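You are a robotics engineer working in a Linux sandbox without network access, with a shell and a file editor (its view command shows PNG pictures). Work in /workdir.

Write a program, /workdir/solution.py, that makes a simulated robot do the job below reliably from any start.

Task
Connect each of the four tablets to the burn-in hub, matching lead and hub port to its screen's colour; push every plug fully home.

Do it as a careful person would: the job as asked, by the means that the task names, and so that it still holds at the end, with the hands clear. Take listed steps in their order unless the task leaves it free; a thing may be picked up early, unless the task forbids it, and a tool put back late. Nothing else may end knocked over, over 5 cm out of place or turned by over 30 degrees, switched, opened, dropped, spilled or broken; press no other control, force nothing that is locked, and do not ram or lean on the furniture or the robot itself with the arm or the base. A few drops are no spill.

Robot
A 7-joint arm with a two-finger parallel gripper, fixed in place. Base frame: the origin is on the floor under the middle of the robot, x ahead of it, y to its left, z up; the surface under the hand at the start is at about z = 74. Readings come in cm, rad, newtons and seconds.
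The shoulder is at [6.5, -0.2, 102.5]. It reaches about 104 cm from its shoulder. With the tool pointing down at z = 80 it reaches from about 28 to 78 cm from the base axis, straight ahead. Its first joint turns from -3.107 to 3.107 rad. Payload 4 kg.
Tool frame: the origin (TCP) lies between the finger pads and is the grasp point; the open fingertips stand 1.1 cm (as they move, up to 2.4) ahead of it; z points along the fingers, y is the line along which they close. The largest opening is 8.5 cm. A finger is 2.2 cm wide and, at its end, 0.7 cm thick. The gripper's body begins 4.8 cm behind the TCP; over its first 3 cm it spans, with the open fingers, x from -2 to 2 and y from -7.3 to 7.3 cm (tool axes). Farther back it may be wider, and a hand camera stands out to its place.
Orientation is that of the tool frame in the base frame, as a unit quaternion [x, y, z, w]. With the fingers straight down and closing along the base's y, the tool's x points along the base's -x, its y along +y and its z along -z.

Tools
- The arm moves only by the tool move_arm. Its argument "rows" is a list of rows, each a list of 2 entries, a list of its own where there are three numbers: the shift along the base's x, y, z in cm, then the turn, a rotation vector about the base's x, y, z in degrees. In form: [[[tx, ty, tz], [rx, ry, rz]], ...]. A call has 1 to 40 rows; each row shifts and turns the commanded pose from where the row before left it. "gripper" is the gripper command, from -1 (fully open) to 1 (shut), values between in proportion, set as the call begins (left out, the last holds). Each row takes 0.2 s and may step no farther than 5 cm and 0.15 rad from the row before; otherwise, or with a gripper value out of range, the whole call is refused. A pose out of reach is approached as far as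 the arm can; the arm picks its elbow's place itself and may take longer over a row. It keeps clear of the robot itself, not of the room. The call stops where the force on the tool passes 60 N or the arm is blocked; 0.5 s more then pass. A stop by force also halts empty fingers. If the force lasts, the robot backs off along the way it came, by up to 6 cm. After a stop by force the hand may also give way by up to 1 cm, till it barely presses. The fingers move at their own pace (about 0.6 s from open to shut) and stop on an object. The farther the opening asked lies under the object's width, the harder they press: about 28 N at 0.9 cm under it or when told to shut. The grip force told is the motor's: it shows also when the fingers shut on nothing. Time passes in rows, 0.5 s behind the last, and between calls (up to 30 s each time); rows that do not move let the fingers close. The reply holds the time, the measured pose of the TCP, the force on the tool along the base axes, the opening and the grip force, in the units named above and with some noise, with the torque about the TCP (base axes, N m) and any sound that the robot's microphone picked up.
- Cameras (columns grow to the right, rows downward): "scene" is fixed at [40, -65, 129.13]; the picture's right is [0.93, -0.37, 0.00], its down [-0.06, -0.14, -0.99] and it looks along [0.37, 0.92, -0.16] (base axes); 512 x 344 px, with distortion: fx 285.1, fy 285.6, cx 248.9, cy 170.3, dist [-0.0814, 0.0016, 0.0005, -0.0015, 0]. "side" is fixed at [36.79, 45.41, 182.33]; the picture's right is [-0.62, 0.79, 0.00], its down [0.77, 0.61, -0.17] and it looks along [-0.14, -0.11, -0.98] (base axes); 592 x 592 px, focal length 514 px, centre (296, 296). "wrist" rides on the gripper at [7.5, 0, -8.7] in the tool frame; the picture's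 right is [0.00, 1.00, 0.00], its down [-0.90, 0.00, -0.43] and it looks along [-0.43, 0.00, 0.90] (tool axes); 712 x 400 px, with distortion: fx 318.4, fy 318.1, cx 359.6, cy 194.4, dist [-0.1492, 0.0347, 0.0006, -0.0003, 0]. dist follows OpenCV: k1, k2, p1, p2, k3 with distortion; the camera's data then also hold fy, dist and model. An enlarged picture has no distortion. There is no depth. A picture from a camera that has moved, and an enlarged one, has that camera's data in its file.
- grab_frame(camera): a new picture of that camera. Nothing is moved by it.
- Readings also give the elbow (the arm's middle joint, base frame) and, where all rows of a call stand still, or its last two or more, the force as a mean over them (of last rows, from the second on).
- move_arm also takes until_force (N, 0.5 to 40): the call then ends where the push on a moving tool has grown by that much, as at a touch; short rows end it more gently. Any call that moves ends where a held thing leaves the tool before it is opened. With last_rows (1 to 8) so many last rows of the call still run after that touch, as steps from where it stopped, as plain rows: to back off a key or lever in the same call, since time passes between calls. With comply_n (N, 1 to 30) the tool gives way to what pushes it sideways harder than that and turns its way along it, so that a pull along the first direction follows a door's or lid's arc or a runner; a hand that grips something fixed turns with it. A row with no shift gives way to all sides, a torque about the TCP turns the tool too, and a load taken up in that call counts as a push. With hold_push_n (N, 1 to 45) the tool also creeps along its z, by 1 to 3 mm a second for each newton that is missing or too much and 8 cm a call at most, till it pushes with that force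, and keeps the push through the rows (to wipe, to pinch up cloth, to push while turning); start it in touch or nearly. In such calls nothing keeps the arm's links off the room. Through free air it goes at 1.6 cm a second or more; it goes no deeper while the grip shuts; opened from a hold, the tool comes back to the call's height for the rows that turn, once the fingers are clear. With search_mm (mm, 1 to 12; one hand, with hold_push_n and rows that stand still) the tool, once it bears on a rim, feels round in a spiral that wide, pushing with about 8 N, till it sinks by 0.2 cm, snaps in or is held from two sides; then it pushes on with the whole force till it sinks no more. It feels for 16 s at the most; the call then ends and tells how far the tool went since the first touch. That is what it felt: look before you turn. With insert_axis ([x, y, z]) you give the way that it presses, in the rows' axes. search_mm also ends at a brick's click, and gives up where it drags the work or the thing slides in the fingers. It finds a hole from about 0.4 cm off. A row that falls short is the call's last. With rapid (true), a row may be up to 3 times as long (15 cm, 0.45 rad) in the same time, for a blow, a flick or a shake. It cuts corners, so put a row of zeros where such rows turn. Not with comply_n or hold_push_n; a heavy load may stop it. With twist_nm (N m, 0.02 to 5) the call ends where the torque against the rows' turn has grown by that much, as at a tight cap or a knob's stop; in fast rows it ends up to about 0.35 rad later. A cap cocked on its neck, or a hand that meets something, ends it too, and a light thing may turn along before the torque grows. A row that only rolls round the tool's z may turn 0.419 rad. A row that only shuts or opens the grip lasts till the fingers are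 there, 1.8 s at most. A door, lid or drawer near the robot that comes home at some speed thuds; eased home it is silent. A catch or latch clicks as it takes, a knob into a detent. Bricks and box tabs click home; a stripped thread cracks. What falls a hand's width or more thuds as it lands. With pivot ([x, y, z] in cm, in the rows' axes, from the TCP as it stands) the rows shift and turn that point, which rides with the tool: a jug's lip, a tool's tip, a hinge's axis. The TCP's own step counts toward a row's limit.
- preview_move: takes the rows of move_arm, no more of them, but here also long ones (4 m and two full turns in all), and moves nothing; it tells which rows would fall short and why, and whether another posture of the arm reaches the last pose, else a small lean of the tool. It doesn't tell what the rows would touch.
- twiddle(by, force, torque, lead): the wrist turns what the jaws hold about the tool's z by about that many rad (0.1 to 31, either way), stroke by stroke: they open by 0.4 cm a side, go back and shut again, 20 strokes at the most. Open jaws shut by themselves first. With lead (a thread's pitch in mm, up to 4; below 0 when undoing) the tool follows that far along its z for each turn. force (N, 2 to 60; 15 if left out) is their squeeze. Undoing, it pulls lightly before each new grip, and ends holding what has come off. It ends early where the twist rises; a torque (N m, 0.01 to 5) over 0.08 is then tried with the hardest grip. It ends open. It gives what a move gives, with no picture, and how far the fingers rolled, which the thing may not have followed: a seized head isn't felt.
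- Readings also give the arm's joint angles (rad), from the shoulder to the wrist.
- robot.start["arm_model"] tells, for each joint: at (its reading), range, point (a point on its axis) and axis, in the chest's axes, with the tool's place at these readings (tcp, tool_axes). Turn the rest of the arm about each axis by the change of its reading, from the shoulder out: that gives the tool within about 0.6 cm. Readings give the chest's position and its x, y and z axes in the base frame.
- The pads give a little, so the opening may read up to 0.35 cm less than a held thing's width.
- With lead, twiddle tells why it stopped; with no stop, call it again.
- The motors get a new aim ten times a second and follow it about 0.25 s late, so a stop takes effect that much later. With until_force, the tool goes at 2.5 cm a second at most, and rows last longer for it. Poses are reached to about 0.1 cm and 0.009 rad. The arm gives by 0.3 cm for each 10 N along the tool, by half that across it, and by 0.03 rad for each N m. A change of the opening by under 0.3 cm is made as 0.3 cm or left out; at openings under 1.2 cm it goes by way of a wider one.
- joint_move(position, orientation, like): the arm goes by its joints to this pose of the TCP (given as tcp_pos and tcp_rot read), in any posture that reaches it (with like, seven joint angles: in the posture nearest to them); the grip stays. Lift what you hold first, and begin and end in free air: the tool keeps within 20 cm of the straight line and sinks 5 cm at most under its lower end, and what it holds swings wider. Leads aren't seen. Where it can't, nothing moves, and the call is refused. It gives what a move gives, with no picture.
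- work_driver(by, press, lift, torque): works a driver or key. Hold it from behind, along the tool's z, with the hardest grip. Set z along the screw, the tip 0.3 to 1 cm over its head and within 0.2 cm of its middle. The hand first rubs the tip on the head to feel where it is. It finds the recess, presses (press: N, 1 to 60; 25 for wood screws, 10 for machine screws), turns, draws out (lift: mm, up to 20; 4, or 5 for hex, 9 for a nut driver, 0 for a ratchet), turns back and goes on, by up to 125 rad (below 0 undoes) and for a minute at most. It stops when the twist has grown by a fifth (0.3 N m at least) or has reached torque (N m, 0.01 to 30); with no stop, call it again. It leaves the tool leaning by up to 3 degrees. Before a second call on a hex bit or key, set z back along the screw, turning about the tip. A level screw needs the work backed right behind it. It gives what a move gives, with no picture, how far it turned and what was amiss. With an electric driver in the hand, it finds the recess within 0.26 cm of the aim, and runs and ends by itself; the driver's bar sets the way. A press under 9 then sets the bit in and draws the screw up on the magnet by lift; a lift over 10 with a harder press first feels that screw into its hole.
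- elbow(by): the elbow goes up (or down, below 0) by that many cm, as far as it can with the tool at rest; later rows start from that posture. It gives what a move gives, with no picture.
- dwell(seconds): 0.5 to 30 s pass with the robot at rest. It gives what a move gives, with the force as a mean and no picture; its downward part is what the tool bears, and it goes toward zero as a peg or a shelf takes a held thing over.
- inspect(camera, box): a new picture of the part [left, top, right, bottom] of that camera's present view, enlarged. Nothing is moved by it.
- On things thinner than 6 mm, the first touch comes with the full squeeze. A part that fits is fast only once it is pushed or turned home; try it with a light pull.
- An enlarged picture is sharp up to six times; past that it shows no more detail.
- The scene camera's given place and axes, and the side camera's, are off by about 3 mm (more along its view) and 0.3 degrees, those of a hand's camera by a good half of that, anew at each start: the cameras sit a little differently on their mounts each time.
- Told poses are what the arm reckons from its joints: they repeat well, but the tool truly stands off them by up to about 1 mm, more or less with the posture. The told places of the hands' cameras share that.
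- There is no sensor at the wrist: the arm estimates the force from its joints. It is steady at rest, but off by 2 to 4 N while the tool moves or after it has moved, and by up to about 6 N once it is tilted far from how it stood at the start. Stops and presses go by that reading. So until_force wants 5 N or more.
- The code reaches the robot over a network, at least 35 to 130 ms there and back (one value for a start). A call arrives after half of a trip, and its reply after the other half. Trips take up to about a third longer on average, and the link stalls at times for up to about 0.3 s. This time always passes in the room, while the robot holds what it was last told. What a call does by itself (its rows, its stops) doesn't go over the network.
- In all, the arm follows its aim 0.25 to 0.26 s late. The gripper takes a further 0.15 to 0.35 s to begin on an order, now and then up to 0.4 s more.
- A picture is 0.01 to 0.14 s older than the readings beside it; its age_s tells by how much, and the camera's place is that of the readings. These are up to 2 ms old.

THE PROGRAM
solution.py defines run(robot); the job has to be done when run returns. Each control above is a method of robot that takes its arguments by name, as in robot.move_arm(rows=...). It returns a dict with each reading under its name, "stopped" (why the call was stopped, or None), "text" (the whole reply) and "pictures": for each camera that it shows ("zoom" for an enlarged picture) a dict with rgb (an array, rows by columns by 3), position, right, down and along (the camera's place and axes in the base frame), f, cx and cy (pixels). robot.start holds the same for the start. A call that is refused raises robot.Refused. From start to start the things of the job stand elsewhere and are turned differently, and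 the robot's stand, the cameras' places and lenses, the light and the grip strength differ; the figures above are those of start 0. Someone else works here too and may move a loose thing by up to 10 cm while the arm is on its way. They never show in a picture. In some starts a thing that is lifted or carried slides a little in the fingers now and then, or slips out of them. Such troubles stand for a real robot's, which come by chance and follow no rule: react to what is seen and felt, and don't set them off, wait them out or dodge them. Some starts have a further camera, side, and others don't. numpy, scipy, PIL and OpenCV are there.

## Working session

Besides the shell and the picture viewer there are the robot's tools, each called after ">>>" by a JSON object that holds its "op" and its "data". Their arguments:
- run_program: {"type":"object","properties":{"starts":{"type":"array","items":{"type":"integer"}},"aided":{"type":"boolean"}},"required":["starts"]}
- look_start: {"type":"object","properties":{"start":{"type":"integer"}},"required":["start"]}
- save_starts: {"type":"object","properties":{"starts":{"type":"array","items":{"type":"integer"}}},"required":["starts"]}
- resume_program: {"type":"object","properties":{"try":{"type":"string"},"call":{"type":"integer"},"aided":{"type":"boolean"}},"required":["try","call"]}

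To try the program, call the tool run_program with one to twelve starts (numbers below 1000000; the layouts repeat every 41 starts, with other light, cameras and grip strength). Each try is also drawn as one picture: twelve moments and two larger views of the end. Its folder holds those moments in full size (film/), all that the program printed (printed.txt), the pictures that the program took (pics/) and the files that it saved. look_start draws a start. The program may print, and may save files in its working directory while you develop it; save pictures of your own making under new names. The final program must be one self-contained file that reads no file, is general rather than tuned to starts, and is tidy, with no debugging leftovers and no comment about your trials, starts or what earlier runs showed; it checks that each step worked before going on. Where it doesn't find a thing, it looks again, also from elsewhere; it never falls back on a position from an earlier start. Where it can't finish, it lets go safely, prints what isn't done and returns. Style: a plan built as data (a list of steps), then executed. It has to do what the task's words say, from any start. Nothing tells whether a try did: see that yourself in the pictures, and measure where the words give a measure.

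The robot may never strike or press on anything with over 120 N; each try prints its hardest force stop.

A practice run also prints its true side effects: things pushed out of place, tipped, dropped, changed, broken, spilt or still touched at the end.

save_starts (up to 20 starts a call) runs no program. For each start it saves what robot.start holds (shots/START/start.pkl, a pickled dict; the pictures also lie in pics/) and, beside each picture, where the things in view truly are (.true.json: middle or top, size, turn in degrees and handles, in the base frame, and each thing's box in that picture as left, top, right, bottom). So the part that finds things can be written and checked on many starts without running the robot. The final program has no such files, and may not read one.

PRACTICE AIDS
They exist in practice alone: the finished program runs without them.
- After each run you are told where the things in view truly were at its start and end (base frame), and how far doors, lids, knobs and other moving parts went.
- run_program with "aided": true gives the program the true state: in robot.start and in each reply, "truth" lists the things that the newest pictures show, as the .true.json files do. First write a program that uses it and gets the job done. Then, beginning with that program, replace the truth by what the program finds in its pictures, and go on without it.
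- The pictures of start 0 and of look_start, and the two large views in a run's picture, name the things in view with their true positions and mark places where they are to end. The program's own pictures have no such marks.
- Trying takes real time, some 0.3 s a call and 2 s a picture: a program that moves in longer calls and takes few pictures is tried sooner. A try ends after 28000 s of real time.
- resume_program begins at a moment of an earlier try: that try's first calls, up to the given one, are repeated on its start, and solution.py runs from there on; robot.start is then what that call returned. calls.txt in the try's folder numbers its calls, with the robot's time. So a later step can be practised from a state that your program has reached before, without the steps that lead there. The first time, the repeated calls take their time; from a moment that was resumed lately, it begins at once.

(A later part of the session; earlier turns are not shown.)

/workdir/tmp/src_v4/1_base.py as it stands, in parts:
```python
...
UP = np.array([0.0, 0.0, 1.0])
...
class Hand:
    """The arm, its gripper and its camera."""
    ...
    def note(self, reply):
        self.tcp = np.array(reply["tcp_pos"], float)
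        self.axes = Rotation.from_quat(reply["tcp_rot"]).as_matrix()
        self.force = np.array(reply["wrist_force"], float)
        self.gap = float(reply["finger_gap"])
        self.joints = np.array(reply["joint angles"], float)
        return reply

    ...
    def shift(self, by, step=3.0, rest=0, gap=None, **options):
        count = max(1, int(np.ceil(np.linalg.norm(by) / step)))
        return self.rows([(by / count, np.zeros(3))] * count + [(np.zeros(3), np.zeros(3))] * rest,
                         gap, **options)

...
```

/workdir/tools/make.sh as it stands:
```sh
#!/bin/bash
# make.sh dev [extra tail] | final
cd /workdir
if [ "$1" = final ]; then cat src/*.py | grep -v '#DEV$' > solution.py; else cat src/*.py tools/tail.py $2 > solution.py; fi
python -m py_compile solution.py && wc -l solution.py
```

```bash
cd /workdir && cat src/6_job.py; cat tools/tail.py
```

```text
# ---------------------------------------------------------------- the job

VIEWPOINTS = [(13, 0, 0.2), (15, 0, -0.1), (11, 22, 0.1), (11, -22, 0.1)]       # out, left, pitch
AIMS = [(0, 0), (0, 0), (0, -0.15), (0, 0.15), (0.12, 0), (-0.12, 0)]           # left, up


class Job:
    """The steps of the job, and what is known so far."""

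    def __init__(self, robot):
        self.hand = Hand(robot)
        self.rack = None
        self.chart = None           # the table as last seen from high above
        self.pushed = set()         # colour and kind of the plugs that may be in their ports
        self.seated = set()         # and of those that were seen to be fully home
        self.put_off = set()        # and of those that have waited for another lead once
        self.awkward = Counter()    # how often each plug was found crowded or on its edge
        self.shoves = 0             # how often a plug was shoved
        self.held = None            # the plug in the fingers, in tool axes

    # ---- steps

    def locate(self):
        """Find the rack, tell its ports by colour and learn where the camera and the table are."""
        hand = self.hand
        rack = find_rack(hand)
        log('rough', rack.origin, np.degrees(rack.heading), {k[0]: (round(float(rack.aside(v.place)), 2), round(np.degrees(wrap(v.heading - rack.heading)), 1)) for k, v in rack.ports.items()})  #DEV
        read_hub(hand, rack)
        calibrate_camera(hand, rack)
        self.rack = rack
        self.survey()
        grips = (Grip.at(spot, rack.table, bearing(spot), 0) for spot in free_spots(self.chart, rack, rack.origin))
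        grip = next((grip for grip in grips if grip.reached), None)
        if grip is None:
            raise Trouble("there is no free place on the table")
        hand.move(grip.raised(1.5), gap=2)
        error = self.feel_table(3) - rack.table
        hand.shift(10 * UP)
        log('touch', error)  #DEV
        if abs(error) > 1.1:
            raise Trouble("the table was not where the pictures put it")
        hand.mount[2] -= error
        rack.lift(error)
        self.survey()

    def connect(self, key):
        """Take a plug from the table, laying it clear first if need be, and push it home."""
        if key in self.pushed and self.confirm(key):
            return
        for _ in range(5):
            if self.take(key):
                self.insert(key)
                return self.check(key)
        raise Trouble("the plug could not be laid clear for a grip")

    def check(self, key):
        if key not in self.pushed or not self.confirm(key):
            raise Trouble("the plug is not in its port")

    def withdraw(self):
        """Raise the open hand clear of everything."""
        if self.rack is not None:
            self.hand.move(self.overview(*VIEWPOINTS[0]), gap=FULL_GAP)

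    # ---- looking

    def plugs_in_ports(self):
        return [self.rack.ports[key] for key in self.pushed]

    def loose_kinds(self, colour):
        return [kind for kind in KINDS if (colour, kind) not in self.pushed]

    def anchor(self, plug):
        """Where the other end of that plug's lead is plugged in, or None."""
        other = plug.colour, WIDE if plug.kind is SMALL else SMALL
        return self.rack.ports[other].place if other in self.pushed else None

    def overview(self, out, left, pitch):
        return self.hand.eye_pose(self.rack.point(out, left, 46), attitude(self.rack.heading, pitch))

    def survey(self, viewpoint=VIEWPOINTS[0]):
        """Chart the table in front of the rack from high above."""
        hand, rack, (out, left, pitch) = self.hand, self.rack, viewpoint
        hand.move(self.overview(*viewpoint), gap=FULL_GAP)
        if max(abs(hand.joints[2]), abs(hand.joints[4])) > 0.35:
            hand.reset_posture(*self.overview(*viewpoint))
        views = [hand.look_at(rack.point(out + ahead - 45 * (pitch - 0.2), left + aside, 0), 2.3)
                 for aside in (-34, 0, 34) for ahead in (-8, 10)]
        self.chart = Chart(views, rack.point(22, 0, 0.3), rack.heading, 64, 24, 0.12)
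        keep('chart', self.chart)  #DEV

    def glimpse_plugs(self, colour):
        """The loose plugs of that colour, as they show from where the table was charted."""
        plugs = [match_plug(self.hand.look_at(seed, 6), self.rack, colour, self.loose_kinds(colour), seed, 1.2)
                 for seed in plug_seeds(self.chart, self.rack, colour, self.plugs_in_ports())[:4]]
        return sorted(filter(None, plugs), key=lambda plug: -plug.quality)

    def surroundings(self, view, point):
        chart = Chart([view], np.append(point[:2], self.rack.table + 0.25), 0, 6, 6, 0.05)
        return Surroundings(chart, self.rack, self.plugs_in_ports())

    def find_plug(self, colour, kind):
        """Find a loose plug and hover over it. Returns it and its surroundings."""
        hand, rack = self.hand, self.rack
        for viewpoint in VIEWPOINTS:
            self.survey(viewpoint)
            for glimpse in sorted(self.glimpse_plugs(colour), key=lambda plug: plug.kind is not kind):
                self.travel(choose_grip(glimpse, rack).hover(), gap=kind.width + 1.2)
                view = hand.look_at(glimpse.middle, 2.4)
                keep('hover', view)  #DEV
                plug = match_plug(view, rack, colour, self.loose_kinds(colour), glimpse.middle, 1.5)
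                if plug and plug.kind is kind:
                    return plug, self.surroundings(view, plug.middle)
        raise Trouble("the plug was not found")

    def look_in_hand(self):
        """Measure anew how the plug sits in the fingers."""
        hand = self.hand
        guess = self.held.in_room(hand)
        view = hand.look_at(guess.point(-0.9), 3.6)
        plug = fit_held(view, guess, hand)
        log('  held', plug.colour, plug.kind.name, (plug.place - guess.place) @ plug_axes(guess.heading), 'tip', (plug.point(plug.kind.nose) - guess.point(plug.kind.nose)) @ plug_axes(guess.heading), np.degrees(Rotation.from_matrix(guess.axes.T @ plug.axes).as_rotvec()).round(1), round(plug.quality, 2))  #DEV
        keep('held', (view, guess, plug, hand.tcp, hand.axes, hand.gap))  #DEV
        if plug.quality > 0.6:
            self.held = plug.in_tool(hand)
        if plug.quality <= 0.6 or not sits_well(self.held):
            raise Trouble("the plug has slid in the fingers")

    def look_in_port(self, key):
        """The plug as it sits in its port, or None."""
        hand, port = self.hand, self.rack.ports[key]
        self.travel(reaching(port.point(-6) + 7.5 * UP, port.heading, least=0.1))
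        port = measure_port(hand.look(), self.rack, key)
        view = hand.look_at(port.middle, 3.6)
        plug = refine_plug(view, port, [0.4, 0.1, 0.1, 0.03, 0.02, 0.01], [1.0, 0.4, 0.15, 0.1, 0.08])
        log('CHECK', key[0], key[1].name, (plug.place - port.place) @ port.axes, np.degrees(plug.heading - port.heading).round(2), round(plug.quality, 2))  #DEV
        keep('seat', (view, port, plug, hand.tcp, hand.axes, hand.gap))  #DEV
        return plug if plug.quality > 0.5 else None

    def confirm(self, key):
        """See whether a plug is in its port, and press it home if it stands out or askew."""
        self.seated.discard(key)
        for attempt in range(3):
            plug = self.look_in_port(key)
            if plug is None:
                self.pushed.discard(key)
                return False
            port = self.rack.ports[key]
            proud = (port.place - plug.place) @ port.axes[:, 0]
            if proud < 0.1 and (attempt or abs(wrap(plug.heading - port.heading)) < 0.05):
                self.seated.add(key)
                return True
            self.press_home(replace(port, place=port.point(-proud)), port)
        raise Trouble("the plug would not go fully home")

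    # ---- handling

    def travel(self, pose, **options):
        """Go to a pose by a way that passes over the rack and the leads."""
        hand, safe = self.hand, self.rack.table + HUB_HEIGHT + 2 + FINGERTIP
        way = [(np.append(tcp[:2], max(tcp[2], safe)), axes) for tcp, axes in ((hand.tcp, hand.axes), pose)]
        hand.move(*way, pose, rest=2, **options)

    def feel_table(self, most):
        """Lower the fingers gently onto the table; returns the height of their lowest edge."""
        if not self.hand.shift(-most * UP, step=0.08, until_force=6)["stopped"]:
            raise Trouble("the table was not felt")
        return self.hand.lowest

    def take(self, key):
        """Pick a plug up for its port, or else move it to a better place and return False."""
        plug, around = self.find_plug(*key)
        over = [colour for colour in leads_over(self.chart, plug) if self.loose_kinds(colour)]
        if over and key not in self.put_off:
            self.put_off.add(key)
            raise Buried(over)
        grip = choose_grip(plug, self.rack)
        opening = None if plug.on_edge or around.covered(plug) else around.opening(plug, grip)
        log('plug', plug.middle, 'out', round(self.rack.out(plug.middle), 1), 'left', round(self.rack.aside(plug.middle), 1), 'head', round(np.degrees(wrap(plug.heading - self.rack.heading))), 'edge', plug.on_edge, 'pitch', angles_of(grip.axes)[1].round(2), 'direct', grip.direct, 'covered', around.covered(plug), opening and round(opening, 1))  #DEV
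        if opening is None:
            self.free(plug, around)
            return False
        self.pick(plug, grip, opening)
        if not grip.direct:
            self.lay_down()
        return grip.direct

    def free(self, plug, around):
        """Move a plug that can't be gripped as it lies. The means take turns at going first."""
        turn = self.awkward[plug.key] % 4
        self.awkward[plug.key] += 1
        means = [self.draw_clear, self.lift_aside] if turn % 2 else [self.lift_aside, self.draw_clear]
        to_tip = plug.on_edge and not around.covered(plug)
        means.insert(0 if to_tip or turn == 3 else 2, self.shove)
        if not any(mean(plug, around) for mean in means):
            raise Trouble("there is no room for the fingers at the plug or its cord")

    def lift_aside(self, plug, around):
        """Take a plug by its upper half, over the cords beside it, and lay it elsewhere."""
        if plug.on_edge or around.covered(plug) or around.overhung(plug):
            return False
        for noses, spot in product((True, False), (plug.middle, plug.place)):
            grip = body_grip(plug, spot, self.rack.table + HIGH[plug.kind])
            opening = grip and around.opening(plug, grip, cords=False, noses=noses)
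            if opening:
                log('HIGH', noses, spot is plug.place, opening)  #DEV
                self.pick(plug, grip, opening)
                self.lay_down()
                return True
        return False

    def shove(self, plug, around):
        """Push a plug along with the shut fingers, from its nose or from a side. One that stands
        on its edge is pushed near its top, so that it falls flat."""
        hand, kind = self.hand, plug.kind
        height = self.rack.table + (0.7 * kind.width if plug.on_edge else HIGH[kind])
        ways = [(level(plug.heading + turn), kind.width / 2 + FINGER_THICK) for turn in (np.pi / 2, -np.pi / 2)]
        if not plug.on_edge:
            ways.insert(0, (-level(plug.heading), kind.length / 2 + kind.nose + PAD_HALF))
        first = self.shoves % len(ways)
        taken = around.round_plug(plug, cords=False)
        for way, touch in ways[first:] + ways[:first]:
            start = any_grip(plug.middle - (touch + 0.5) * way, height, plug.heading, (0, np.pi))
            end = start and replace(start, tcp=start.tcp + 4.5 * way)
            if (start and around.has_room(start, 0, taken) and comfortable(*end.raised())
                    and 3.5 < self.rack.out(plug.middle + 4 * way) < 26):
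                log('SHOVE', way @ plug_axes(plug.heading))  #DEV
                self.shoves += 1
                hand.move(start.raised(2), gap=0, rest=3)
                hand.move(start.raised(), end.raised(), step=0.3, until_force=8)
                hand.shift(-0.4 * way + 5 * UP, step=1.5)
                return True
        return False

    def close_on(self, grip, opening, width):
        """Come down to a grip and close on a thing of that width."""
        hand = self.hand
        hand.move(grip.raised(2), gap=opening, rest=2)
        hand.move(grip.raised(), step=0.3, until_force=12)
        hand.wait(4, gap=0)
        log('  grip gap', hand.gap, hand.tcp - grip.tcp, hand.force)  #DEV
        if abs(hand.gap - width) > 0.2:
            hand.wait(3, gap=opening)
            raise Trouble("the fingers did not close on the plug alone")

    def carry(self, *poses):
        """Move with something in the fingers; where its cord catches, go back and set it down."""
        hand = self.hand
        start = hand.tcp, hand.axes
        try:
            hand.move(*poses, step=1.0, until_force=12)
        except Trouble:
            if hand.gap > 0.15:
                hand.move(start, step=1.5)
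                self.set_down()
            raise

    def pick(self, plug, grip, opening):
        """Close on a plug that lies on the table and lift it."""
        hand, kind = self.hand, plug.kind
        self.close_on(grip, opening, kind.width)
        heading = angles_of(hand.axes)[0]
        heading += np.pi * (abs(wrap(plug.heading - heading)) > np.pi / 2)
        middle = plug.middle - hand.axes[:, 1] * ((plug.middle - hand.tcp) @ hand.axes[:, 1])
        middle[2] = self.rack.table + kind.height / 2 - 0.03
        self.held = replace(plug, place=middle + kind.length / 2 * level(heading),
                            axes=plug_axes(heading)).in_tool(hand)
        self.carry((hand.tcp + CARRY * UP, hand.axes))

    def lay_down(self):
        """Lay the held plug on a free place, if possible one where it can be taken for its port."""
        hand, rack = self.hand, self.rack
        plug, anchor = self.held.in_room(hand), self.anchor(self.held)
        heading, pitch, _ = angles_of(hand.axes)
        spots = [spot for spot in free_spots(self.chart, rack, hand.tcp)
                 if anchor is None or np.linalg.norm(spot - anchor) < LEAD_REACH][:300]
        for choosy, turn, spot in product((True, False), (0, 0.8, -0.8, 1.6, -1.6), spots):
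            grip = Grip.at(spot, rack.table + LOW, heading + rack.heading - plug.heading + turn, pitch)
            laid = (Plug(*plug.key, spot + along * level(rack.heading + turn), plug_axes(rack.heading + turn))
                    for along in (-1, 3))
            if grip.reached and (not choosy or all(grip_for_port(there, rack) for there in laid)):
                log('LAY', rack.out(grip.tcp).round(1), rack.aside(grip.tcp).round(1), choosy, turn)  #DEV
                self.carry((np.append(hand.tcp[:2], max(hand.tcp[2], grip.tcp[2] + CARRY)), hand.axes),
                           grip.raised(CARRY))
                break
        self.set_down()

    def set_down(self):
        """Lower what is held to the table and let go."""
        hand = self.hand
        lowest = hand.lowest - 0.1
        if self.held is not None:
            lowest = min(lowest, np.vstack(self.held.in_room(hand).parts())[:, 2].min())
        hand.shift(min(self.rack.table + 0.1 - lowest, 0) * UP, step=0.3, until_force=8)
        self.release()

    def release(self):
        """Open the fingers a little and raise them."""
        self.hand.wait(4, gap=self.hand.gap + 1.1)
        self.held = None
        self.hand.shift(5 * UP, step=1.5)

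    def draw_clear(self, plug, around):
        """Pinch a plug's cord, as near the plug as can be, and draw it out from among the leads."""
        hand, rack = self.hand, self.rack
        cord, table = trace_cord(self.chart, plug), Surroundings(self.chart, rack, around.seated)
        keep('cord', (self.chart, plug, cord))  #DEV
        for count in range(4, len(cord)):
            spot = cord[count - 1]
            grip = table.pinch(plug, spot)
            goal = grip and choose_pull(self.chart, rack, cord[:count], grip, self.anchor(plug))
            if goal:
                self.travel(grip.hover(), gap=PINCH_OPENING)
                grip = self.surroundings(hand.look_at(spot, 2.4), spot).pinch(plug, spot)
                if grip:
                    break
        else:
            return False
        log('DRAW', count, 'from', (grip.tcp - plug.middle) @ plug_axes(plug.heading), 'by', (goal.tcp - grip.tcp) @ plug_axes(plug.heading))  #DEV
        hand.move(grip.raised(2), grip.raised(0.7), step=1.5)
        if self.feel_table(1.2) > rack.table + 0.25:
            raise Trouble("the fingers came down on something")
        hand.shift(0.08 * UP)
        hand.wait(5, gap=0)
        log('  pinch gap', hand.gap)  #DEV
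        if not 0.08 < hand.gap < 0.45:
            raise Trouble("the fingers did not close on the cord alone")
        self.carry(grip.raised(1.2), goal.raised(1.0), goal.raised())
        self.release()
        return True

    def offer(self, port, out, up=0.0):
        """The pose that has the held plug level and facing the port, its tip that far out and up."""
        along = self.held.axes[:, 0]
        axes = attitude(port.heading, np.arctan2(along[2], along[0]))
        return port.point(-out) + up * UP - axes @ self.held.point(self.held.kind.nose), axes

    def insert(self, key):
        """Carry the held plug to its port, push it in and let go."""
        hand, rack = self.hand, self.rack
        self.carry(self.offer(rack.ports[key], 3.2, 3))
        port = measure_port(hand.look(), rack, key)
        for left, up in AIMS:
            hand.move(self.offer(port, 1.7, 1.5), step=1.5, rest=2)
            self.look_in_hand()
            port = measure_port(hand.look(), rack, key)
            aim = replace(port, place=port.place + port.axes @ [0, left, up])
            hand.move(self.offer(aim, 0.9, 1), self.offer(aim, 0.75), step=0.7)
            if self.push(aim) > 0.35:
                self.pushed.add(key)
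                return self.release()
            hand.shift(-1.5 * port.axes[:, 0], step=0.5)
        raise Trouble("the plug would not go in")

    def push(self, port):
        """Push the held plug in step by step, steering till it has entered, until it snaps or
        sticks; then ease off. Returns how deep it went."""
        hand, inward = self.hand, port.axes[:, 0]

        def progress():
            offset = self.held.in_room(hand).point(port.kind.nose) - port.place
            return offset @ inward, offset - (offset @ inward) * inward

        (depth, miss), resting, snapped = progress(), hand.force, False
        asked = depth
        while depth < port.kind.nose + 0.4:
            reply = hand.shift(0.2 * inward - (0.5 * miss if depth < 0 else 0))
            asked += 0.2
            depth, miss = progress()
            log('  push', round(asked, 2), round(depth, 3), ((hand.force - resting) @ port.axes).round(1), (miss @ port.axes)[1:], 'SNAP' * ('snap' in reply['text']))  #DEV
            stuck = asked - depth > np.clip(0.15 + 3 * depth, 0.45, 2.4) or (resting - hand.force) @ inward > 45
            if snapped or stuck or reply["stopped"] or np.linalg.norm(miss) > 0.4:
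                break
            snapped = "snap" in reply["text"]
        if not reply["stopped"]:
            hand.shift((depth - asked + 0.05) * inward, step=0.3)
        return port.kind.nose if snapped else depth

    def press_home(self, plug, port):
        """Take a new, straight hold of a plug that stands in its port, and push it on."""
        grip = direct_grip(plug, plug.place[2] - plug.kind.height / 2, min(port_pitches(port), default=0))
        self.travel(grip.raised(4), gap=plug.kind.width + 1)
        self.close_on(grip, plug.kind.width + 1, plug.kind.width)
        self.held = plug.in_tool(self.hand)
        self.push(port)
        self.release()

    def let_go(self):
        """Lay down whatever is in the fingers and raise the hand."""
        if self.held is not None and self.hand.gap > 0.15:
            with suppress(Trouble):
                return self.lay_down()
        self.release()


# ---------------------------------------------------------------- the plan

TRIES = 6


@dataclass(frozen=True)
class Step:
    """One step of the plan: a method of Job, and the colour and kind of the plug it is for."""
    action: str
    key: tuple = None

    def __str__(self):
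        return f"{self.action} the {self.key[1].name} {self.key[0]} plug" if self.key else self.action

    def run(self, job):
        return getattr(job, self.action)(*([self.key] if self.key else []))


def build_plan(job):
    """The plugs nearest the hub go first, before cords come to hang over them; but a wide plug
    goes ahead of its small one where that would drag it along. At the end all are checked."""
    rack, rank = job.rack, {}
    for colour in COLOURS:
        seen = {plug.kind: plug.middle for plug in reversed(job.glimpse_plugs(colour))}
        for kind in KINDS:
            rank[colour, kind] = np.linalg.norm(seen[kind] - rack.origin) if kind in seen else np.inf
        if WIDE in seen and np.linalg.norm(seen[WIDE] - rack.ports[colour, SMALL].place) > LEAD_REACH:
            rank[colour, WIDE] = min(rank[colour, WIDE], rank[colour, SMALL] - 0.01)
    keys = sorted(rank, key=rank.get)
    log('plan', [(c, k.name, round(min(99, float(rank[c, k])))) for c, k in keys])  #DEV
    along_rack = sorted(keys, key=lambda key: rack.aside(rack.ports[key].place))
    return [Step("connect", key) for key in keys] + [Step("check", key) for key in along_rack]


def execute(job, plan):
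    """Run the steps and tell whether all worked in the end. A buried plug waits for the leads
    over it, and so does the small plug that would drag it along. A step that fails is tried again, in turn at once and after the other plugs, and
    then all plugs are checked anew."""
    queue, failures = list(plan), Counter()
    checks = [step for step in plan if step.action == "check"]
    while queue:
        step = queue.pop(0)
        log('==', step, failures[step.key])  #DEV
        try:
            step.run(job)
        except Buried as buried:
            log('BURIED', buried)  #DEV
            count = max((i + 1 for i, other in enumerate(queue)
                         if other.action == "connect" and other.key[0] in buried.colours), default=0)
            waiting = (step.key, (step.key[0], SMALL))
            queue[:count] = sorted([step] + queue[:count], key=lambda other: other.key in waiting)
        except (Trouble, job.hand.robot.Refused) as trouble:
            log('TROUBLE', trouble)  #DEV
            print(f"A try to {step} failed: {trouble}.")
            job.let_go()
            failures[step.key] += 1
            if failures[step.key] < TRIES:
                work = [other for other in queue if other not in checks]
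                again = [Step("connect", step.key) if step.key else step]
                queue = (again + work if failures[step.key] % 2 else work + again) + checks
            if isinstance(trouble, PortLost) and step.key:
                queue.insert(0, Step("locate"))
    return max(failures.values(), default=0) < TRIES


def run(robot):
    job = Job(robot)
    if execute(job, [Step("locate")]):
        execute(job, build_plan(job))
    execute(job, [Step("withdraw")])
    missing = [f"{kind.name} {colour}" for colour, kind in product(COLOURS, KINDS)
               if (colour, kind) not in job.seated]
    print(f"Not done; these plugs are not home: {', '.join(missing)}." if missing
          else "All eight plugs are home.")

import pickle as _pickle, traceback as _tb
np.set_printoptions(precision=3, suppress=True, linewidth=220)
_file = open('log.txt', 'w'); _state = dict(t=0.0, n=0)
def log(*a): print(f"[{_state['n']:3d} {_state['t']:5.0f}]", *a, file=_file, flush=True)
def keep(name, thing):
    f = f"{name}_{_state['n']:03d}"
    if isinstance(thing, Chart):
        im = (np.where(thing.seen[..., None], 200, 120) * np.ones(3)).astype(np.uint8)
        for c, col in zip(COLOURS, [(0, 0, 255), (0, 160, 0), (255, 0, 0), (0, 220, 220)]): im[thing.masks[c]] = col
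        cv2.imwrite(f + '.png', im[::-1, ::-1])
    elif isinstance(thing, View): cv2.imwrite(f + '.png', thing.rgb[:, :, ::-1])
    else:
        def plain(x):
            if isinstance(x, View): return dict(x.__dict__)
            if isinstance(x, Chart): return dict(middle=x.middle, step=x.step, eye=x.eye, directions=x.directions, masks={k: np.packbits(v) for k, v in x.masks.items()}, shape=x.seen.shape)
            if isinstance(x, Plug): return dict(x.__dict__, kind=x.kind.name)
            return x
        _pickle.dump([plain(x) for x in thing], open(f + '.pkl', 'wb'))
class _Spy:
    def __init__(s, r): s.r = r; s.start = r.start; s.Refused = r.Refused
    def __getattr__(s, name):
        def call(**k):
            _state['n'] += 1
            reply = getattr(s.r, name)(**k); _state['t'] = reply.get('t', _state['t'])
            if reply.get('stopped'): log('    stopped:', reply['stopped'])
            if 'heard' in reply.get('text', ''): log('    heard', reply['text'].split('heard')[1][:60].split('\n')[0])
            return reply
        return call
_run = run
def run(robot):
    try: _run(_Spy(robot))
    except Exception:
        log(_tb.format_exc()); raise
```

```bash
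cd /workdir && ls runs | grep ^027; sed -n '/^\[3[3-9]/p' runs/027_start197/log.txt | cut -c1-220 | head -60
```

```text
027_start197
027_start205
027_start207
027_start208
027_start209
027_start210
027_start211
027_start212
027_start214
027_start215
027_start216
027_start49
[332   389]   grip gap 1.24 [-0.047  0.005  0.002] [ 1.1  0.2 -0.9]
[335   398]   port green small [-0.338  0.423  0.101] -0.25 1.0 0.029
[337   400]   held green small [-0.047 -0.003  0.02 ] tip [-0.047 -0.002  0.005] [-0.   1.3  0.1] 1.0
[338   400]   port green small [ 0.002 -0.002 -0.004] 0.1 0.82 0.024
[340   403]   push -0.58 -0.516 [-0.3 -1.2  0.7] [0.021 0.044] 
[341   404]   push -0.38 -0.316 [-0.4 -0.8  0.9] [-0.019  0.024] 
[342   404]   push -0.18 -0.196 [-0.1 -0.6  0.9] [ 0.031 -0.006] 
[343   405]   push 0.02 -0.02 [-2.2 -0.4 -0.3] [-0.059 -0.051] 
[344   406]   push 0.22 0.106 [-3.8 -1.3 -0.6] [ 0.011 -0.045] 
[345   407]   push 0.42 0.181 [-5.8 -1.6  0.2] [-0.014 -0.06 ] 
[346   408]   push 0.62 0.257 [-8.  -1.6  1.3] [-0.01  -0.035] 
[347   408]   push 0.82 0.289 [-10.9  -2.3   2.2] [-0.014 -0.044] 
[348   409]     heard : snap
[348   409]   push 1.02 0.559 [-9.8 -1.1  0.1] [ 0.006 -0.054] SNAP
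[349   410]   push 1.22 0.679 [-10.6  -0.7   0.5] [ 0.01  -0.044] 
[354   416]   port green small [ 0.014 -0.005  0.025] -0.0 1.0 0.039
[355   416] CHECK green small [0.01  0.022 0.029] 0.27 1.0
[355   416] == connect the small blue plug 0
[365   422]   match blue small  3.02 0.63 0.62
[367   428]   match blue small  2.98 0.85 0.84
[367   428] plug [ 45.319 -32.236  74.373] out 11.3 left -29.8 head -19 edge False pitch -0.0 direct True covered False None
[367   428] HIGH True False 2.4653042608141904
[370   434]   grip gap 1.24 [0.001 0.026 0.042] [-0.8 -1.5 -0.1]
[371   437] LAY 7.6 -24.6 True 0
[372   440]     stopped: stopped in row 7: the held thing left the tool; the commanded pose is now the measured one
[376   448] TROUBLE the arm fell short of its aim (stopped in row 7: the held thing left the tool; the commanded pose is now the measured one)
[378   452] == connect the small blue plug 1
[386   454]   match blue small  3.75 0.79 0.79
[388   460]   match blue small  3.13 0.9 1.0
[388   460] plug [ 45.308 -32.679  74.337] out 11.3 left -30.2 head -20 edge False pitch -0.0 direct True covered False 2.4
[391   466]   grip gap 1.24 [ 0.001 -0.064 -0.038] [ 0.5 -0.1 -0.3]
[394   475]   port blue small [-0.367  0.219  0.112] -0.22 1.0 0.029
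[396   477]   held blue small [0.028 0.028 0.004] tip [ 0.028  0.028 -0.01 ] [ 0.   1.2 -0. ] 1.0
[397   477]   port blue small [-0.015  0.007 -0.012] 0.06 1.0 0.022
[399   479]   push -0.57 -0.566 [ 0.1 -0.1 -0.7] [-0.052 -0.002] 
```

```bash
cd /workdir && sed -n '/^\[3[0-6]/p' runs/027_start216/log.txt | cut -c1-220 | head -60
```

```text
[300   362]   held green wide [-0.055  0.026  0.053] tip [-0.055  0.029  0.055] [ 0.  -0.1  0.2] 1.0
[301   362]   port green wide [-0.005 -0.021 -0.006] 0.0 0.97 0.016
[303   364]   push -0.51 -0.558 [-0.2  0.5  0.5] [ 0.005 -0.086] 
[304   365]   push -0.31 -0.332 [ 0.2  0.4 -0.8] [-0.039 -0.036] 
[305   366]   push -0.11 -0.148 [ 0.9  0.5 -0.7] [-0.011 -0.026] 
[306   367]   push 0.09 0.064 [-0.7  0.3 -1. ] [0.045 0.014] 
[307   367]   push 0.29 0.234 [-3.   1.3 -0.6] [0.032 0.004] 
[308   368]   push 0.49 0.314 [-4.4  1.7 -0.2] [0.001 0.008] 
[309   369]   push 0.69 0.373 [-5.7  1.3  0.1] [-0.005  0.013] 
[310   370]   push 0.89 0.485 [-7.8  0.5  0.5] [ 0.009 -0.008] 
[311   371]   push 1.09 0.644 [-8.1 -0.2  0.8] [ 0.003 -0.013] 
[312   371]     heard : snap
[312   371]   push 1.29 0.835 [-8.3 -0.2  1.1] [ 0.023 -0.003] SNAP
[313   372]   push 1.49 0.953 [-10.6   0.2   2.7] [0.004 0.005] 
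[318   378]   port green wide [ 0.021 -0.005 -0.047] -0.03 1.0 0.028
[319   378] CHECK green wide [0.02  0.001 0.037] 0.01 0.93
[319   378] == connect the small blue plug 0
[327   381]   match blue small  3.71 0.81 1.0
[329   386]   match blue small  3.13 0.9 1.0
[329   386] plug [52.581 19.274 74.302] out 15.9 left -26.3 head -40 edge False pitch -0.0 direct True covered False None
[329   386] HIGH True False 2.438768882111444
[332   392]   grip gap 1.23 [-0.021 -0.064  0.048] [-1.4  2.1 -0.6]
[333   395] LAY 12.4 -21.7 True 0
[334   398]     stopped: stopped in row 8: the held thing left the tool; the commanded pose is now the measured one
[338   407] TROUBLE the arm fell short of its aim (stopped in row 8: the held thing left the tool; the commanded pose is now the measured one)
[340   410] == connect the small blue plug 1
[348   413]   match blue small  2.81 0.62 0.57
[350   418]   match blue small  1.79 0.51 0.99
[350   418] plug [52.835 19.545 74.467] out 15.5 left -26.3 head -41 edge False pitch -0.0 direct True covered True None
[352   422] DRAW 11 from [-9.721  0.629  2.005] by [-2.929  0.696  0.25 ]
[354   427]     stopped: stopped in row 13: the force on the tool changed by as much as was asked; the commanded pose now lies on the row's line, as far along as the tool got
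[356   430]   pinch gap 0.2
[367   438]   match blue small  2.0 0.45 0.91
[369   444]   match blue small  1.92 0.55 0.66
[369   444] plug [49.663 19.241 74.479] out 18.0 left -24.3 head -49 edge False pitch -0.0 direct True covered True None
```

```bash
cd /workdir && grep -v -e 'push' -e ' port ' -e match -e held runs/027_start207/log.txt | cut -c1-200 | head -120
```

```text
[  0     0] == locate 0
[  4    10] screens 0 50 ['yellow', 'green', 'blue'] ['yellow']
[  6    12] screens 0 54 ['yellow', 'green', 'blue', 'red'] ['yellow']
[  8    15] screens 0.3 58 ['yellow', 'green', 'blue', 'red'] ['yellow', 'red', 'green', 'blue']
[  8    15] rough [56.47   2.755 77.1  ] 0.0 {'yellow': (-33.67, np.float64(0.0)), 'green': (17.62, np.float64(0.0)), 'blue': (-17.48, np.float64(0.0)), 'red': (33.52, np.float64(0.0))}
[ 18    31] camera [-0.05   0.131] [-0.01   0.006  0.025  0.017  0.004 -0.008 -0.006 -0.01  -0.017]
[ 29    48]     stopped: stopped in row 25: the force on the tool changed by as much as was asked; the commanded pose now lies on the row's line, as far along as the tool got
[ 30    49] touch -0.1743983649487717
[ 45    51] plan [('red', 'wide', 8), ('yellow', 'wide', 9), ('blue', 'wide', 16), ('red', 'small', 21), ('yellow', 'small', 21), ('green', 'wide', 25), ('blue', 'small', 31), ('green', 'small', 39)]
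[ 45    51] == connect the wide red plug 0
[ 56    64] BURIED it lies under the yellow lead
[ 56    64] == connect the wide yellow plug 0
[ 67    73] plug [48.508  0.194 74.5  ] out 7.9 left -2.6 head -14 edge False pitch -0.0 direct True covered False 2.8
[ 70    79]   grip gap 1.6 [-0.018 -0.019  0.01 ] [-1.  -1.   0.8]
[ 88    97]     heard : snap
[ 95   104] CHECK yellow wide [ 0.018 -0.02   0.032] -0.05 1.0
[ 95   104] == connect the wide blue plug 0
[106   113] plug [ 49.901 -11.391  74.555] out 6.5 left -14.1 head -14 edge False pitch -0.0 direct True covered False 2.8
[109   119]   grip gap 1.6 [ 0.01  -0.024 -0.02 ] [1.1 0.4 1.1]
[127   142]     heard : snap
[134   149] CHECK blue wide [ 0.012 -0.005  0.035] 0.26 0.97
[134   149] == connect the small yellow plug 0
[144   158] BURIED it lies under the blue lead
[144   158] == connect the wide red plug 0
[155   166] plug [49.31   4.718 74.658] out 7.1 left 2.0 head 22 edge False pitch -0.0 direct True covered True None
[157   172] DRAW 35 from [-17.444  14.299   1.943] by [3.186 2.407 0.25 ]
[159   177]     stopped: stopped in row 11: the force on the tool changed by as much as was asked; the commanded pose now lies on the row's line, as far along as the tool got
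[161   180]   pinch gap 0.16
[175   196] plug [49.318  4.723 74.655] out 7.1 left 2.0 head 22 edge False pitch -0.0 direct True covered True None
[177   202] DRAW 23 from [-19.184   5.482   1.994] by [-1.733  2.459  0.25 ]
[179   208]     stopped: stopped in row 12: the force on the tool changed by as much as was asked; the commanded pose now lies on the row's line, as far along as the tool got
[181   210]   pinch gap 0.16
[195   225] plug [47.815  4.486 74.707] out 8.6 left 1.7 head 10 edge False pitch -0.0 direct True covered True None
[197   231] DRAW 34 from [-18.267  12.919   1.821] by [2.876 2.765 0.25 ]
[199   236]     stopped: stopped in row 13: the force on the tool changed by as much as was asked; the commanded pose now lies on the row's line, as far along as the tool got
[201   239]   pinch gap 0.16
[215   254] plug [47.784  4.446 74.68 ] out 8.6 left 1.7 head 13 edge False pitch -0.0 direct True covered True None
[215   254] SHOVE [-0.  1.  0.]
[229   272] plug [47.03   8.672 74.617] out 9.4 left 5.9 head 30 edge False pitch -0.0 direct True covered False 2.8
[232   278]   grip gap 1.6 [-0.051 -0.018 -0.04 ] [-0.6  0.5  0.6]
[250   296]     heard : snap
[257   303] CHECK red wide [ 0.03  -0.004  0.025] -0.07 0.95
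[257   303] == connect the small red plug 0
[269   314] plug [48.69  20.849 74.476] out 7.7 left 18.1 head 2 edge False pitch -0.0 direct True covered False 2.4
[272   320]   grip gap 1.23 [-0.035 -0.002  0.03 ] [-0.9  0.7  2. ]
[289   342]     heard : snap
[296   349] CHECK red small [0.011 0.028 0.005] 0.04 1.0
[296   349] == connect the wide green plug 0
[307   359] BURIED it lies under the yellow lead
[307   359] == connect the small blue plug 0
[317   368] plug [ 46.014 -24.613  74.426] out 10.4 left -27.4 head -66 edge False pitch -0.0 direct True covered False 2.4
[320   374]   grip gap 1.23 [0.023 0.038 0.03 ] [-0.7 -0.1  0.3]
[336   393]     heard : snap
[343   400] CHECK blue small [ 0.027 -0.011  0.036] 0.01 1.0
[343   400] == connect the small yellow plug 0
[353   409] plug [ 44.76  -14.535  74.15 ] out 11.7 left -17.3 head -14 edge False pitch -0.0 direct True covered False None
[353   409] HIGH True False 2.445762732847445
[356   415]   grip gap 1.23 [-0.03   0.045  0.07 ] [-0.4 -0.1  1. ]
[357   417] LAY 14.3 -22.7 True 0
[358   421]     heard : pop
[371   436] plug [ 44.762 -15.182  74.254] out 11.7 left -17.9 head -19 edge False pitch -0.0 direct True covered False 2.4
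[374   442]   grip gap 1.23 [ 0.059 -0.005  0.05 ] [-0.1 -0.5  2.7]
[391   464]     heard : snap
[398   471] CHECK yellow small [ 0.022 -0.007 -0.033] 0.03 1.0
[398   471] == connect the wide green plug 0
[411   484] plug [45.264 25.092 74.565] out 11.2 left 22.3 head -6 edge False pitch -0.0 direct True covered False 2.9
[414   490]   grip gap 1.6 [ 0.005 -0.003  0.04 ] [-1.   0.9  0.9]
[432   516]     heard : snap
[439   524] CHECK green wide [ 0.014 -0.013  0.032] -0.01 1.0
[439   524] == connect the small green plug 0
[449   533] plug [47.543 40.245 74.52 ] out 8.9 left 37.5 head 49 edge False pitch -0.0 direct True covered False 2.5
[452   539]   grip gap 1.23 [-0.034 -0.022  0.01 ] [0.1 0.4 2.6]
[468   561]     heard : snap
[475   568] CHECK green small [0.012 0.028 0.035] -0.12 1.0
[475   568] == check the small yellow plug 0
[478   573] CHECK yellow small [ 0.016 -0.005 -0.041] 0.07 1.0
[478   573] == check the small blue plug 0
[481   575] CHECK blue small [0. 0. 0.] -0.0 0.0
[481   575] TROUBLE the plug is not in its port
[483   579] == connect the small blue plug 1
[495   591] plug [ 52.123 -18.519  74.369] out 4.3 left -21.3 head -4 edge False pitch -0.0 direct True covered False 2.4
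[498   597]   grip gap 1.23 [ 0.031 -0.094  0.05 ] [-0.1  0.   0.9]
[515   614]     heard : snap
[522   621] CHECK blue small [ 0.019 -0.009  0.024] 0.12 1.0
[522   621] == check the small yellow plug 0
[525   623] CHECK yellow small [ 0.018 -0.004 -0.037] -0.11 1.0
[525   623] == check the small blue plug 1
[528   626] CHECK blue small [ 0.018 -0.015  0.021] 0.16 1.0
[528   626] == check the wide yellow plug 0
[531   628] CHECK yellow wide [-0.005 -0.023  0.018] 0.13 0.97
[531   628] == check the wide green plug 0
[534   630] CHECK green wide [ 0.005 -0.006  0.038] -0.52 0.93
[534   630] == check the wide blue plug 0
[537   632] CHECK blue wide [ 0.004 -0.002  0.025] 0.33 0.92
[537   632] == check the wide red plug 0
[540   634] CHECK red wide [ 0.01  -0.004  0.009] 0.01 0.98
[540   634] == check the small green plug 0
[543   637] CHECK green small [0.016 0.029 0.021] -0.25 1.0
[543   637] == check the small red plug 0
[546   640] CHECK red small [0.013 0.02  0.004] 0.58 1.0
[546   640] == withdraw 0
```

```bash
cd /workdir && cat tools/charts.py; python tools/charts.py runs/027_start207 340 372; sed -n 355,362p runs/027_start207/calls.txt | cut -c1-400
```

```text
import sys,cv2,glob,numpy as np
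# charts.py run first last : chart + hover side by side for each hover in the call range
d=sys.argv[1]; lo,hi=int(sys.argv[2]),int(sys.argv[3])
num=lambda f:int(f[-7:-4])
charts=sorted(glob.glob(d+'/chart_*.png')); rows=[]
for h in sorted(glob.glob(d+'/hover_*.png')):
    if lo<=num(h)<=hi:
        c=[c for c in charts if num(c)<num(h)][-1]
        a=cv2.imread(c)[:330,150:920]; b=cv2.imread(h); b=cv2.resize(b,None,fx=330/b.shape[0],fy=330/b.shape[0])[:330,100:490]
        cv2.putText(a,h[-7:-4],(5,20),0,0.6,(0,0,0),2); rows.append(np.hstack([a,b]))
cv2.imwrite('/workdir/tmp/a.png',np.vstack(rows))
355 412.6 s move_arm
356 414.6 s move_arm
357 417.2 s move_arm
358 420.7 s move_arm
359 424.1 s move_arm
360 425.7 s move_arm
361 427.1 s move_arm
362 429.9 s move_arm
```

View /workdir/tmp/a.png

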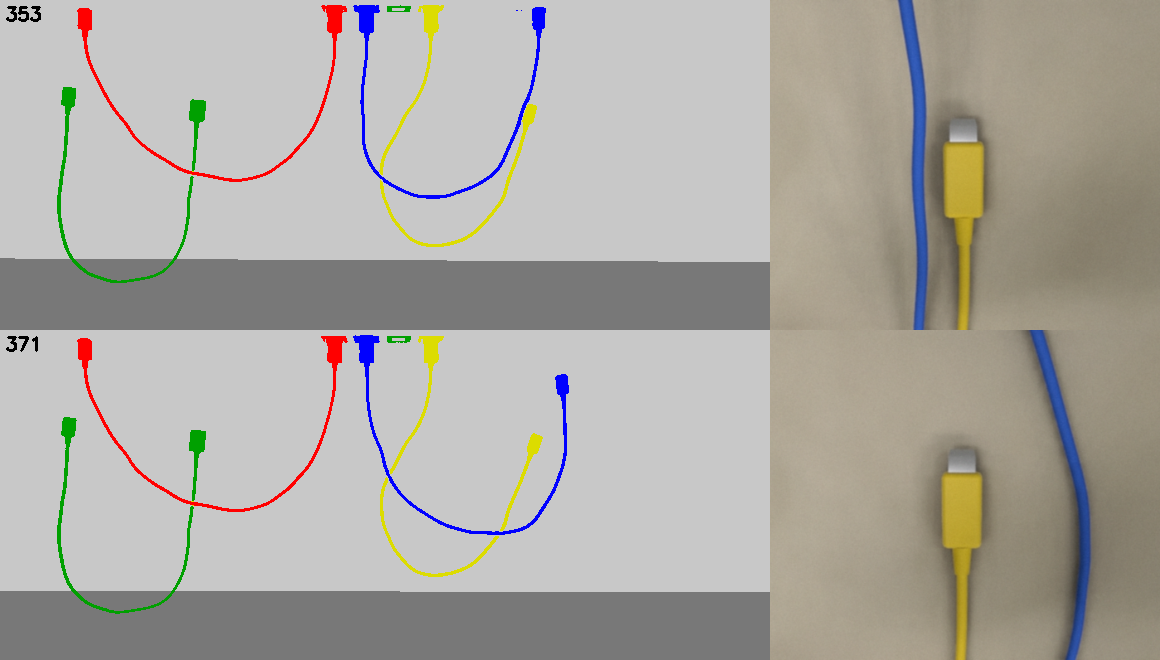

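```bash
cd /workdir && python tools/charts.py runs/027_start197 360 390; cp tmp/a.png tmp/b.png; python tools/charts.py runs/027_start216 325 352; python -c "
import cv2,numpy as np
cv2.imwrite('tmp/a.png',np.vstack([cv2.imread('tmp/b.png'),cv2.imread('tmp/a.png')]))"; grep -A3 -h 'HIGH' runs/02[4-7]*/log.txt | grep -e HIGH -e 'grip gap' | cut -c1-140 | head -70
```

```text
[202   225] HIGH 2.8119365029252306
[205   231]   grip gap 1.6 [-0.045 -0.006 -0.012] [-1.3 -0.6  0. ]
[251   309] HIGH 2.7885115672579097
[254   315]   grip gap 1.59 [-0.037  0.05   0.009] [ 2.1 -0.5 -0.9]
[146   171] HIGH 2.8046221399906406
[149   177]   grip gap 1.6 [ 0.037 -0.041  0.06 ] [-0.3 -0.9  0.7]
[248   286] HIGH 2.793802519363763
[251   293]   grip gap 1.61 [-0.051 -0.103  0.043] [-0.1  1.3  2.9]
[401   434] HIGH 2.445827930719136
[404   440]   grip gap 1.24 [0.014 0.008 0.035] [ 1.4 -0.4 -0.4]
[458   506] HIGH 2.789004968050264
[461   512]   grip gap 1.59 [ 0.076 -0.015  0.095] [ 0.8 -0.1  0.5]
[401   452] HIGH 2.7834831458326788
[404   458]   grip gap 1.6 [ 0.019 -0.046  0.016] [-0.3 -1.4  1.8]
[221   251] HIGH 2.7842218374564305
[224   258]   grip gap 1.59 [-0.006  0.024  0.054] [0.9 1.5 0.1]
[277   326] HIGH 2.44365265513511
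[280   332]   grip gap 1.26 [0.104 0.022 0.124] [ 1.1 -0.5 -0.1]
[206   228] HIGH 2.7938857784205657
[209   234]   grip gap 1.58 [ 0.027 -0.051  0.016] [0.9 0.1 0.7]
[258   298] HIGH 2.7929815516546084
[261   304]   grip gap 1.61 [-0.024 -0.05   0.027] [-1.  -0.7  1.8]
[140   158] HIGH None
[164   187] HIGH None
[298   341] HIGH None
[322   367] HIGH None
[405   473] HIGH 2.7864953556654397
[408   479]   grip gap 1.6 [-0.056  0.007  0.034] [ 0.7 -1.   0.9]
[462   543] HIGH None
[487   570] HIGH None
[ 83   247] HIGH False True 2.797341439266911
[ 86   253]   grip gap 1.6 [ 0.049 -0.052 -0.005] [ 0.2  0.6 -0.9]
[195   392] HIGH True False 2.7871609996565168
[198   399]   grip gap 1.6 [0.054 0.058 0.035] [1.7 0.4 1.7]
[272   314] HIGH True False 2.7958672807337477
[275   320]   grip gap 1.59 [-0.048  0.013  0.152] [ 1.3  0.  -0.7]
[367   428] HIGH True False 2.4653042608141904
[370   434]   grip gap 1.24 [0.001 0.026 0.042] [-0.8 -1.5 -0.1]
[353   409] HIGH True False 2.445762732847445
[356   415]   grip gap 1.23 [-0.03   0.045  0.07 ] [-0.4 -0.1  1. ]
[252   262] HIGH True False 2.4385545534058473
[255   268]   grip gap 1.25 [0.024 0.018 0.023] [-0.2 -0.7 -1.5]
[291   330] HIGH True False 2.786624880392508
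[294   336]   grip gap 1.6 [0.021 0.028 0.029] [1.2 0.  1.1]
[343   391] HIGH True False 2.788126488450991
[346   397]   grip gap 1.59 [-0.003  0.033 -0.006] [1.9 1.7 1.9]
[329   386] HIGH True False 2.438768882111444
[332   392]   grip gap 1.23 [-0.021 -0.064  0.048] [-1.4  2.1 -0.6]
[238   273] HIGH True False 2.7882366181688445
[241   279]   grip gap 1.6 [0.097 0.02  0.059] [3.  0.7 0.8]
[333   392] HIGH True False 2.439284014004021
[336   398]   grip gap 1.25 [ 0.007 -0.028  0.009] [ 1.6 -0.6  1. ]
```

View /workdir/tmp/a.png

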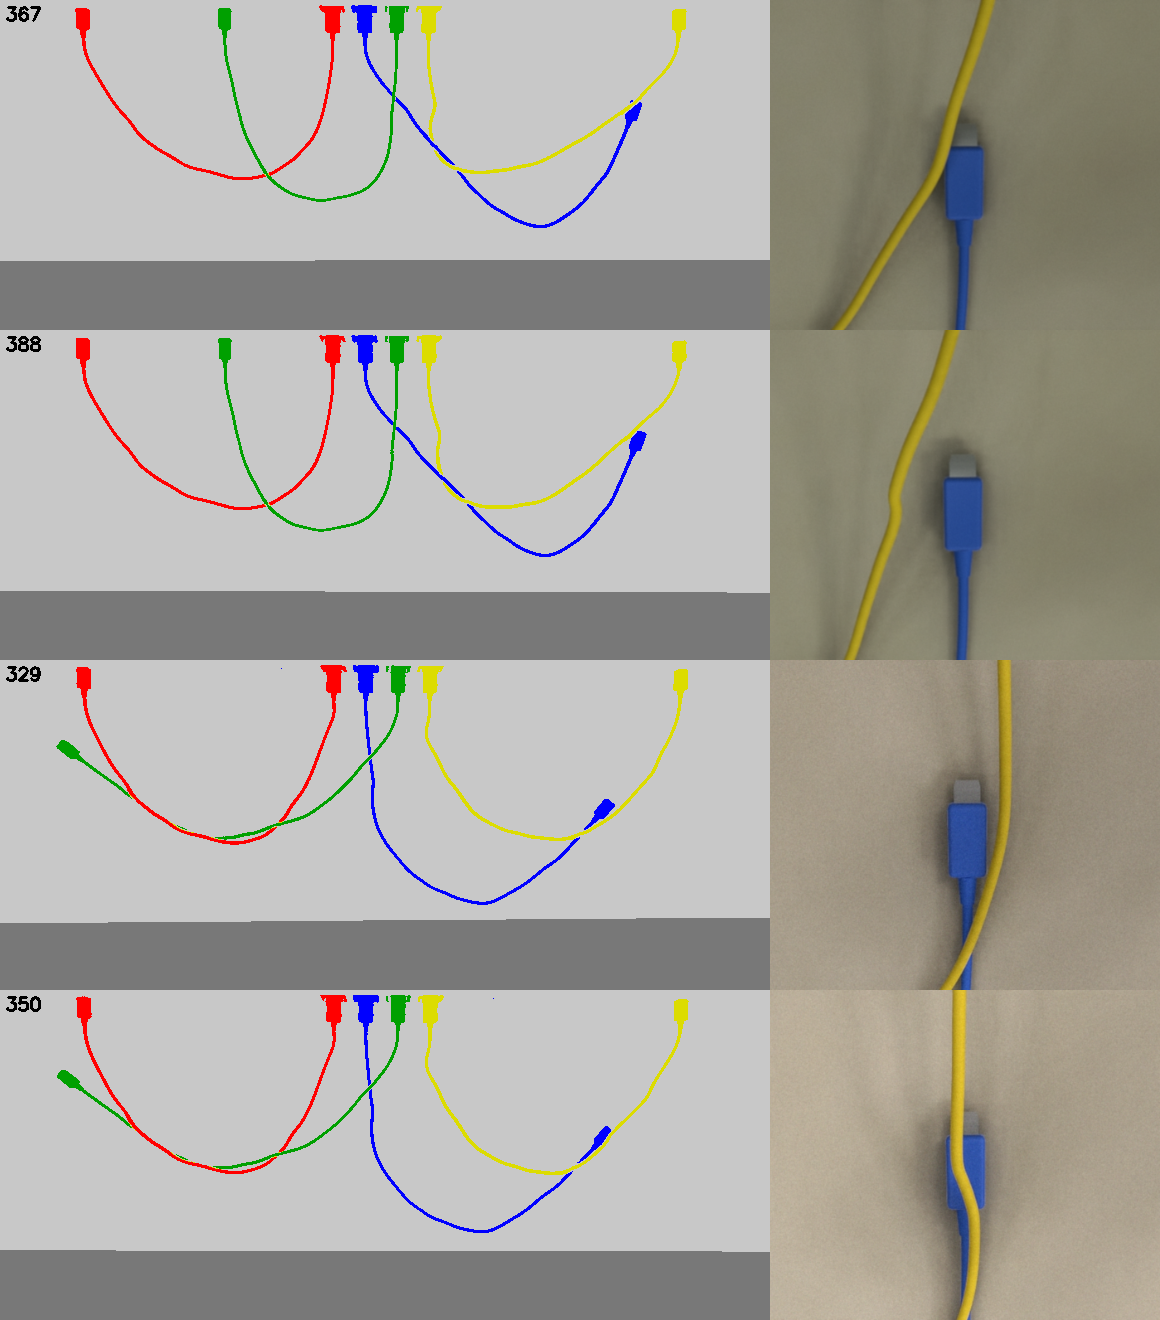

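```bash
cd /workdir && cp -r src tmp/src_v5 && cat > tmp/probe.py <<'EOF'

def run(robot):
    hand = Hand.__new__(Hand); hand.robot = robot; hand.mount = np.zeros(3); hand.note(robot.start)
    print('gap', hand.gap, hand.tcp)
    for i, by in enumerate([0, 0.3, 0.3, 0.4, 1, 1.3, 1.3]):
        r = hand.shift(by * UP, step=1.0, rest=1)
        print(by, 'gap', hand.gap, hand.force, r['stopped'])
        z = robot.inspect(camera='wrist', box=[260, 130, 460, 290])['pictures']['zoom']['rgb']
        cv2.imwrite(f'probe_{i}.png', z[:, :, ::-1])
EOF
tools/make.sh dev tmp/probe.py
```

```text
1552 solution.py
```

>>> {"op": "resume_program", "data": {"try": "027_start207", "call": 356}}

```text
start 207: the program ran to its end; ended at 423 s after 14 calls; force stops 0; side effects: burn blue lead is still touched; picture: runs/028_start207/film.png
truly, at the start (base frame, cm): red lead middle [34.2, 6.8, 74.2]; wide red plug middle [49.8, 4.9, 74.4], turned -68.0 degrees; small red plug middle [43.7, 19.3, 74.4], turned -67.0 degrees; green lead middle [32.9, 34.3, 74.2]; wide green plug middle [45.7, 25.1, 74.4], turned -96.0 degrees; small green plug middle [47.3, 40.6, 74.4], turned -96.0 degrees; blue lead middle [35.2, -15.8, 74.3]; wide blue plug middle [50.4, -11.5, 74.4], turned -104.0 degrees; small blue plug middle [46.7, -26.6, 74.4], turned -104.0 degrees; yellow lead middle [34.0, -3.3, 74.4]; wide yellow plug middle [49.0, 0.2, 74.5], turned -104.0 degrees; small yellow plug middle [45.2, -14.5, 74.4], turned -106.0 degrees
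truly, at the end (base frame, cm): red lead middle [43.4, 22.2, 75.4]; wide red plug middle [55.7, 8.4, 77.1], turned -90.0 degrees; small red plug middle [55.7, 36.5, 77.1], turned -90.0 degrees; green lead middle [32.9, 34.3, 74.2]; wide green plug middle [45.7, 25.1, 74.4], turned -96.0 degrees; small green plug middle [47.3, 40.6, 74.4], turned -96.0 degrees; blue lead middle [42.7, -5.1, 76.6]; wide blue plug middle [55.7, 4.8, 77.1], turned -90.0 degrees; small blue plug middle [55.7, -14.5, 77.1], turned -90.0 degrees; yellow lead middle [38.1, -3.8, 74.6]; wide yellow plug middle [55.7, -2.4, 77.1], turned -90.0 degrees; small yellow plug middle [45.2, -15.3, 74.4], turned -111.0 degrees; blue screen tablet middle [68.3, -14.5, 77.1], turned -90.0 degrees; burn-in hub middle [62.5, 3.0, 77.1], turned -90.0 degrees; yellow screen tablet middle [68.3, -30.5, 77.1], turned -90.0 degrees; green screen tablet middle [68.3, 20.5, 77.1], turned -90.0 degrees
gap 1.23 [ 44.73 -14.48  76.83]
0 gap 1.23 [-0.4 -0.1  1.1] None
0.3 gap 1.23 [ 0.2 -0.4 -1.4] None
0.3 gap 1.23 [-0.9  0.8  0.2] None
0.4 gap 1.23 [-1.4  0.7 -0.2] None
1 gap 1.23 [0.5 0.1 0.6] None
1.3 gap 1.23 [ 0.5 -0.9 -0.3] None
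1.3 gap 0.29 [ 0.1 -0.5 -0.9] None
```

```bash
cd /workdir && ls runs/028_start207 | head -30 && python -c "
import cv2,numpy as np
ims=[cv2.resize(cv2.imread(f'runs/028_start207/probe_{i}.png'),(400,320)) for i in range(7)]
ims.append(np.zeros_like(ims[0]))
cv2.imwrite('tmp/a.png',np.vstack([np.hstack(ims[:4]),np.hstack(ims[4:])]))"
```

```text
calls.txt
film
film.png
log.txt
pics
printed.txt
probe_0.png
probe_1.png
probe_2.png
probe_3.png
probe_4.png
probe_5.png
probe_6.png
solution.py
```

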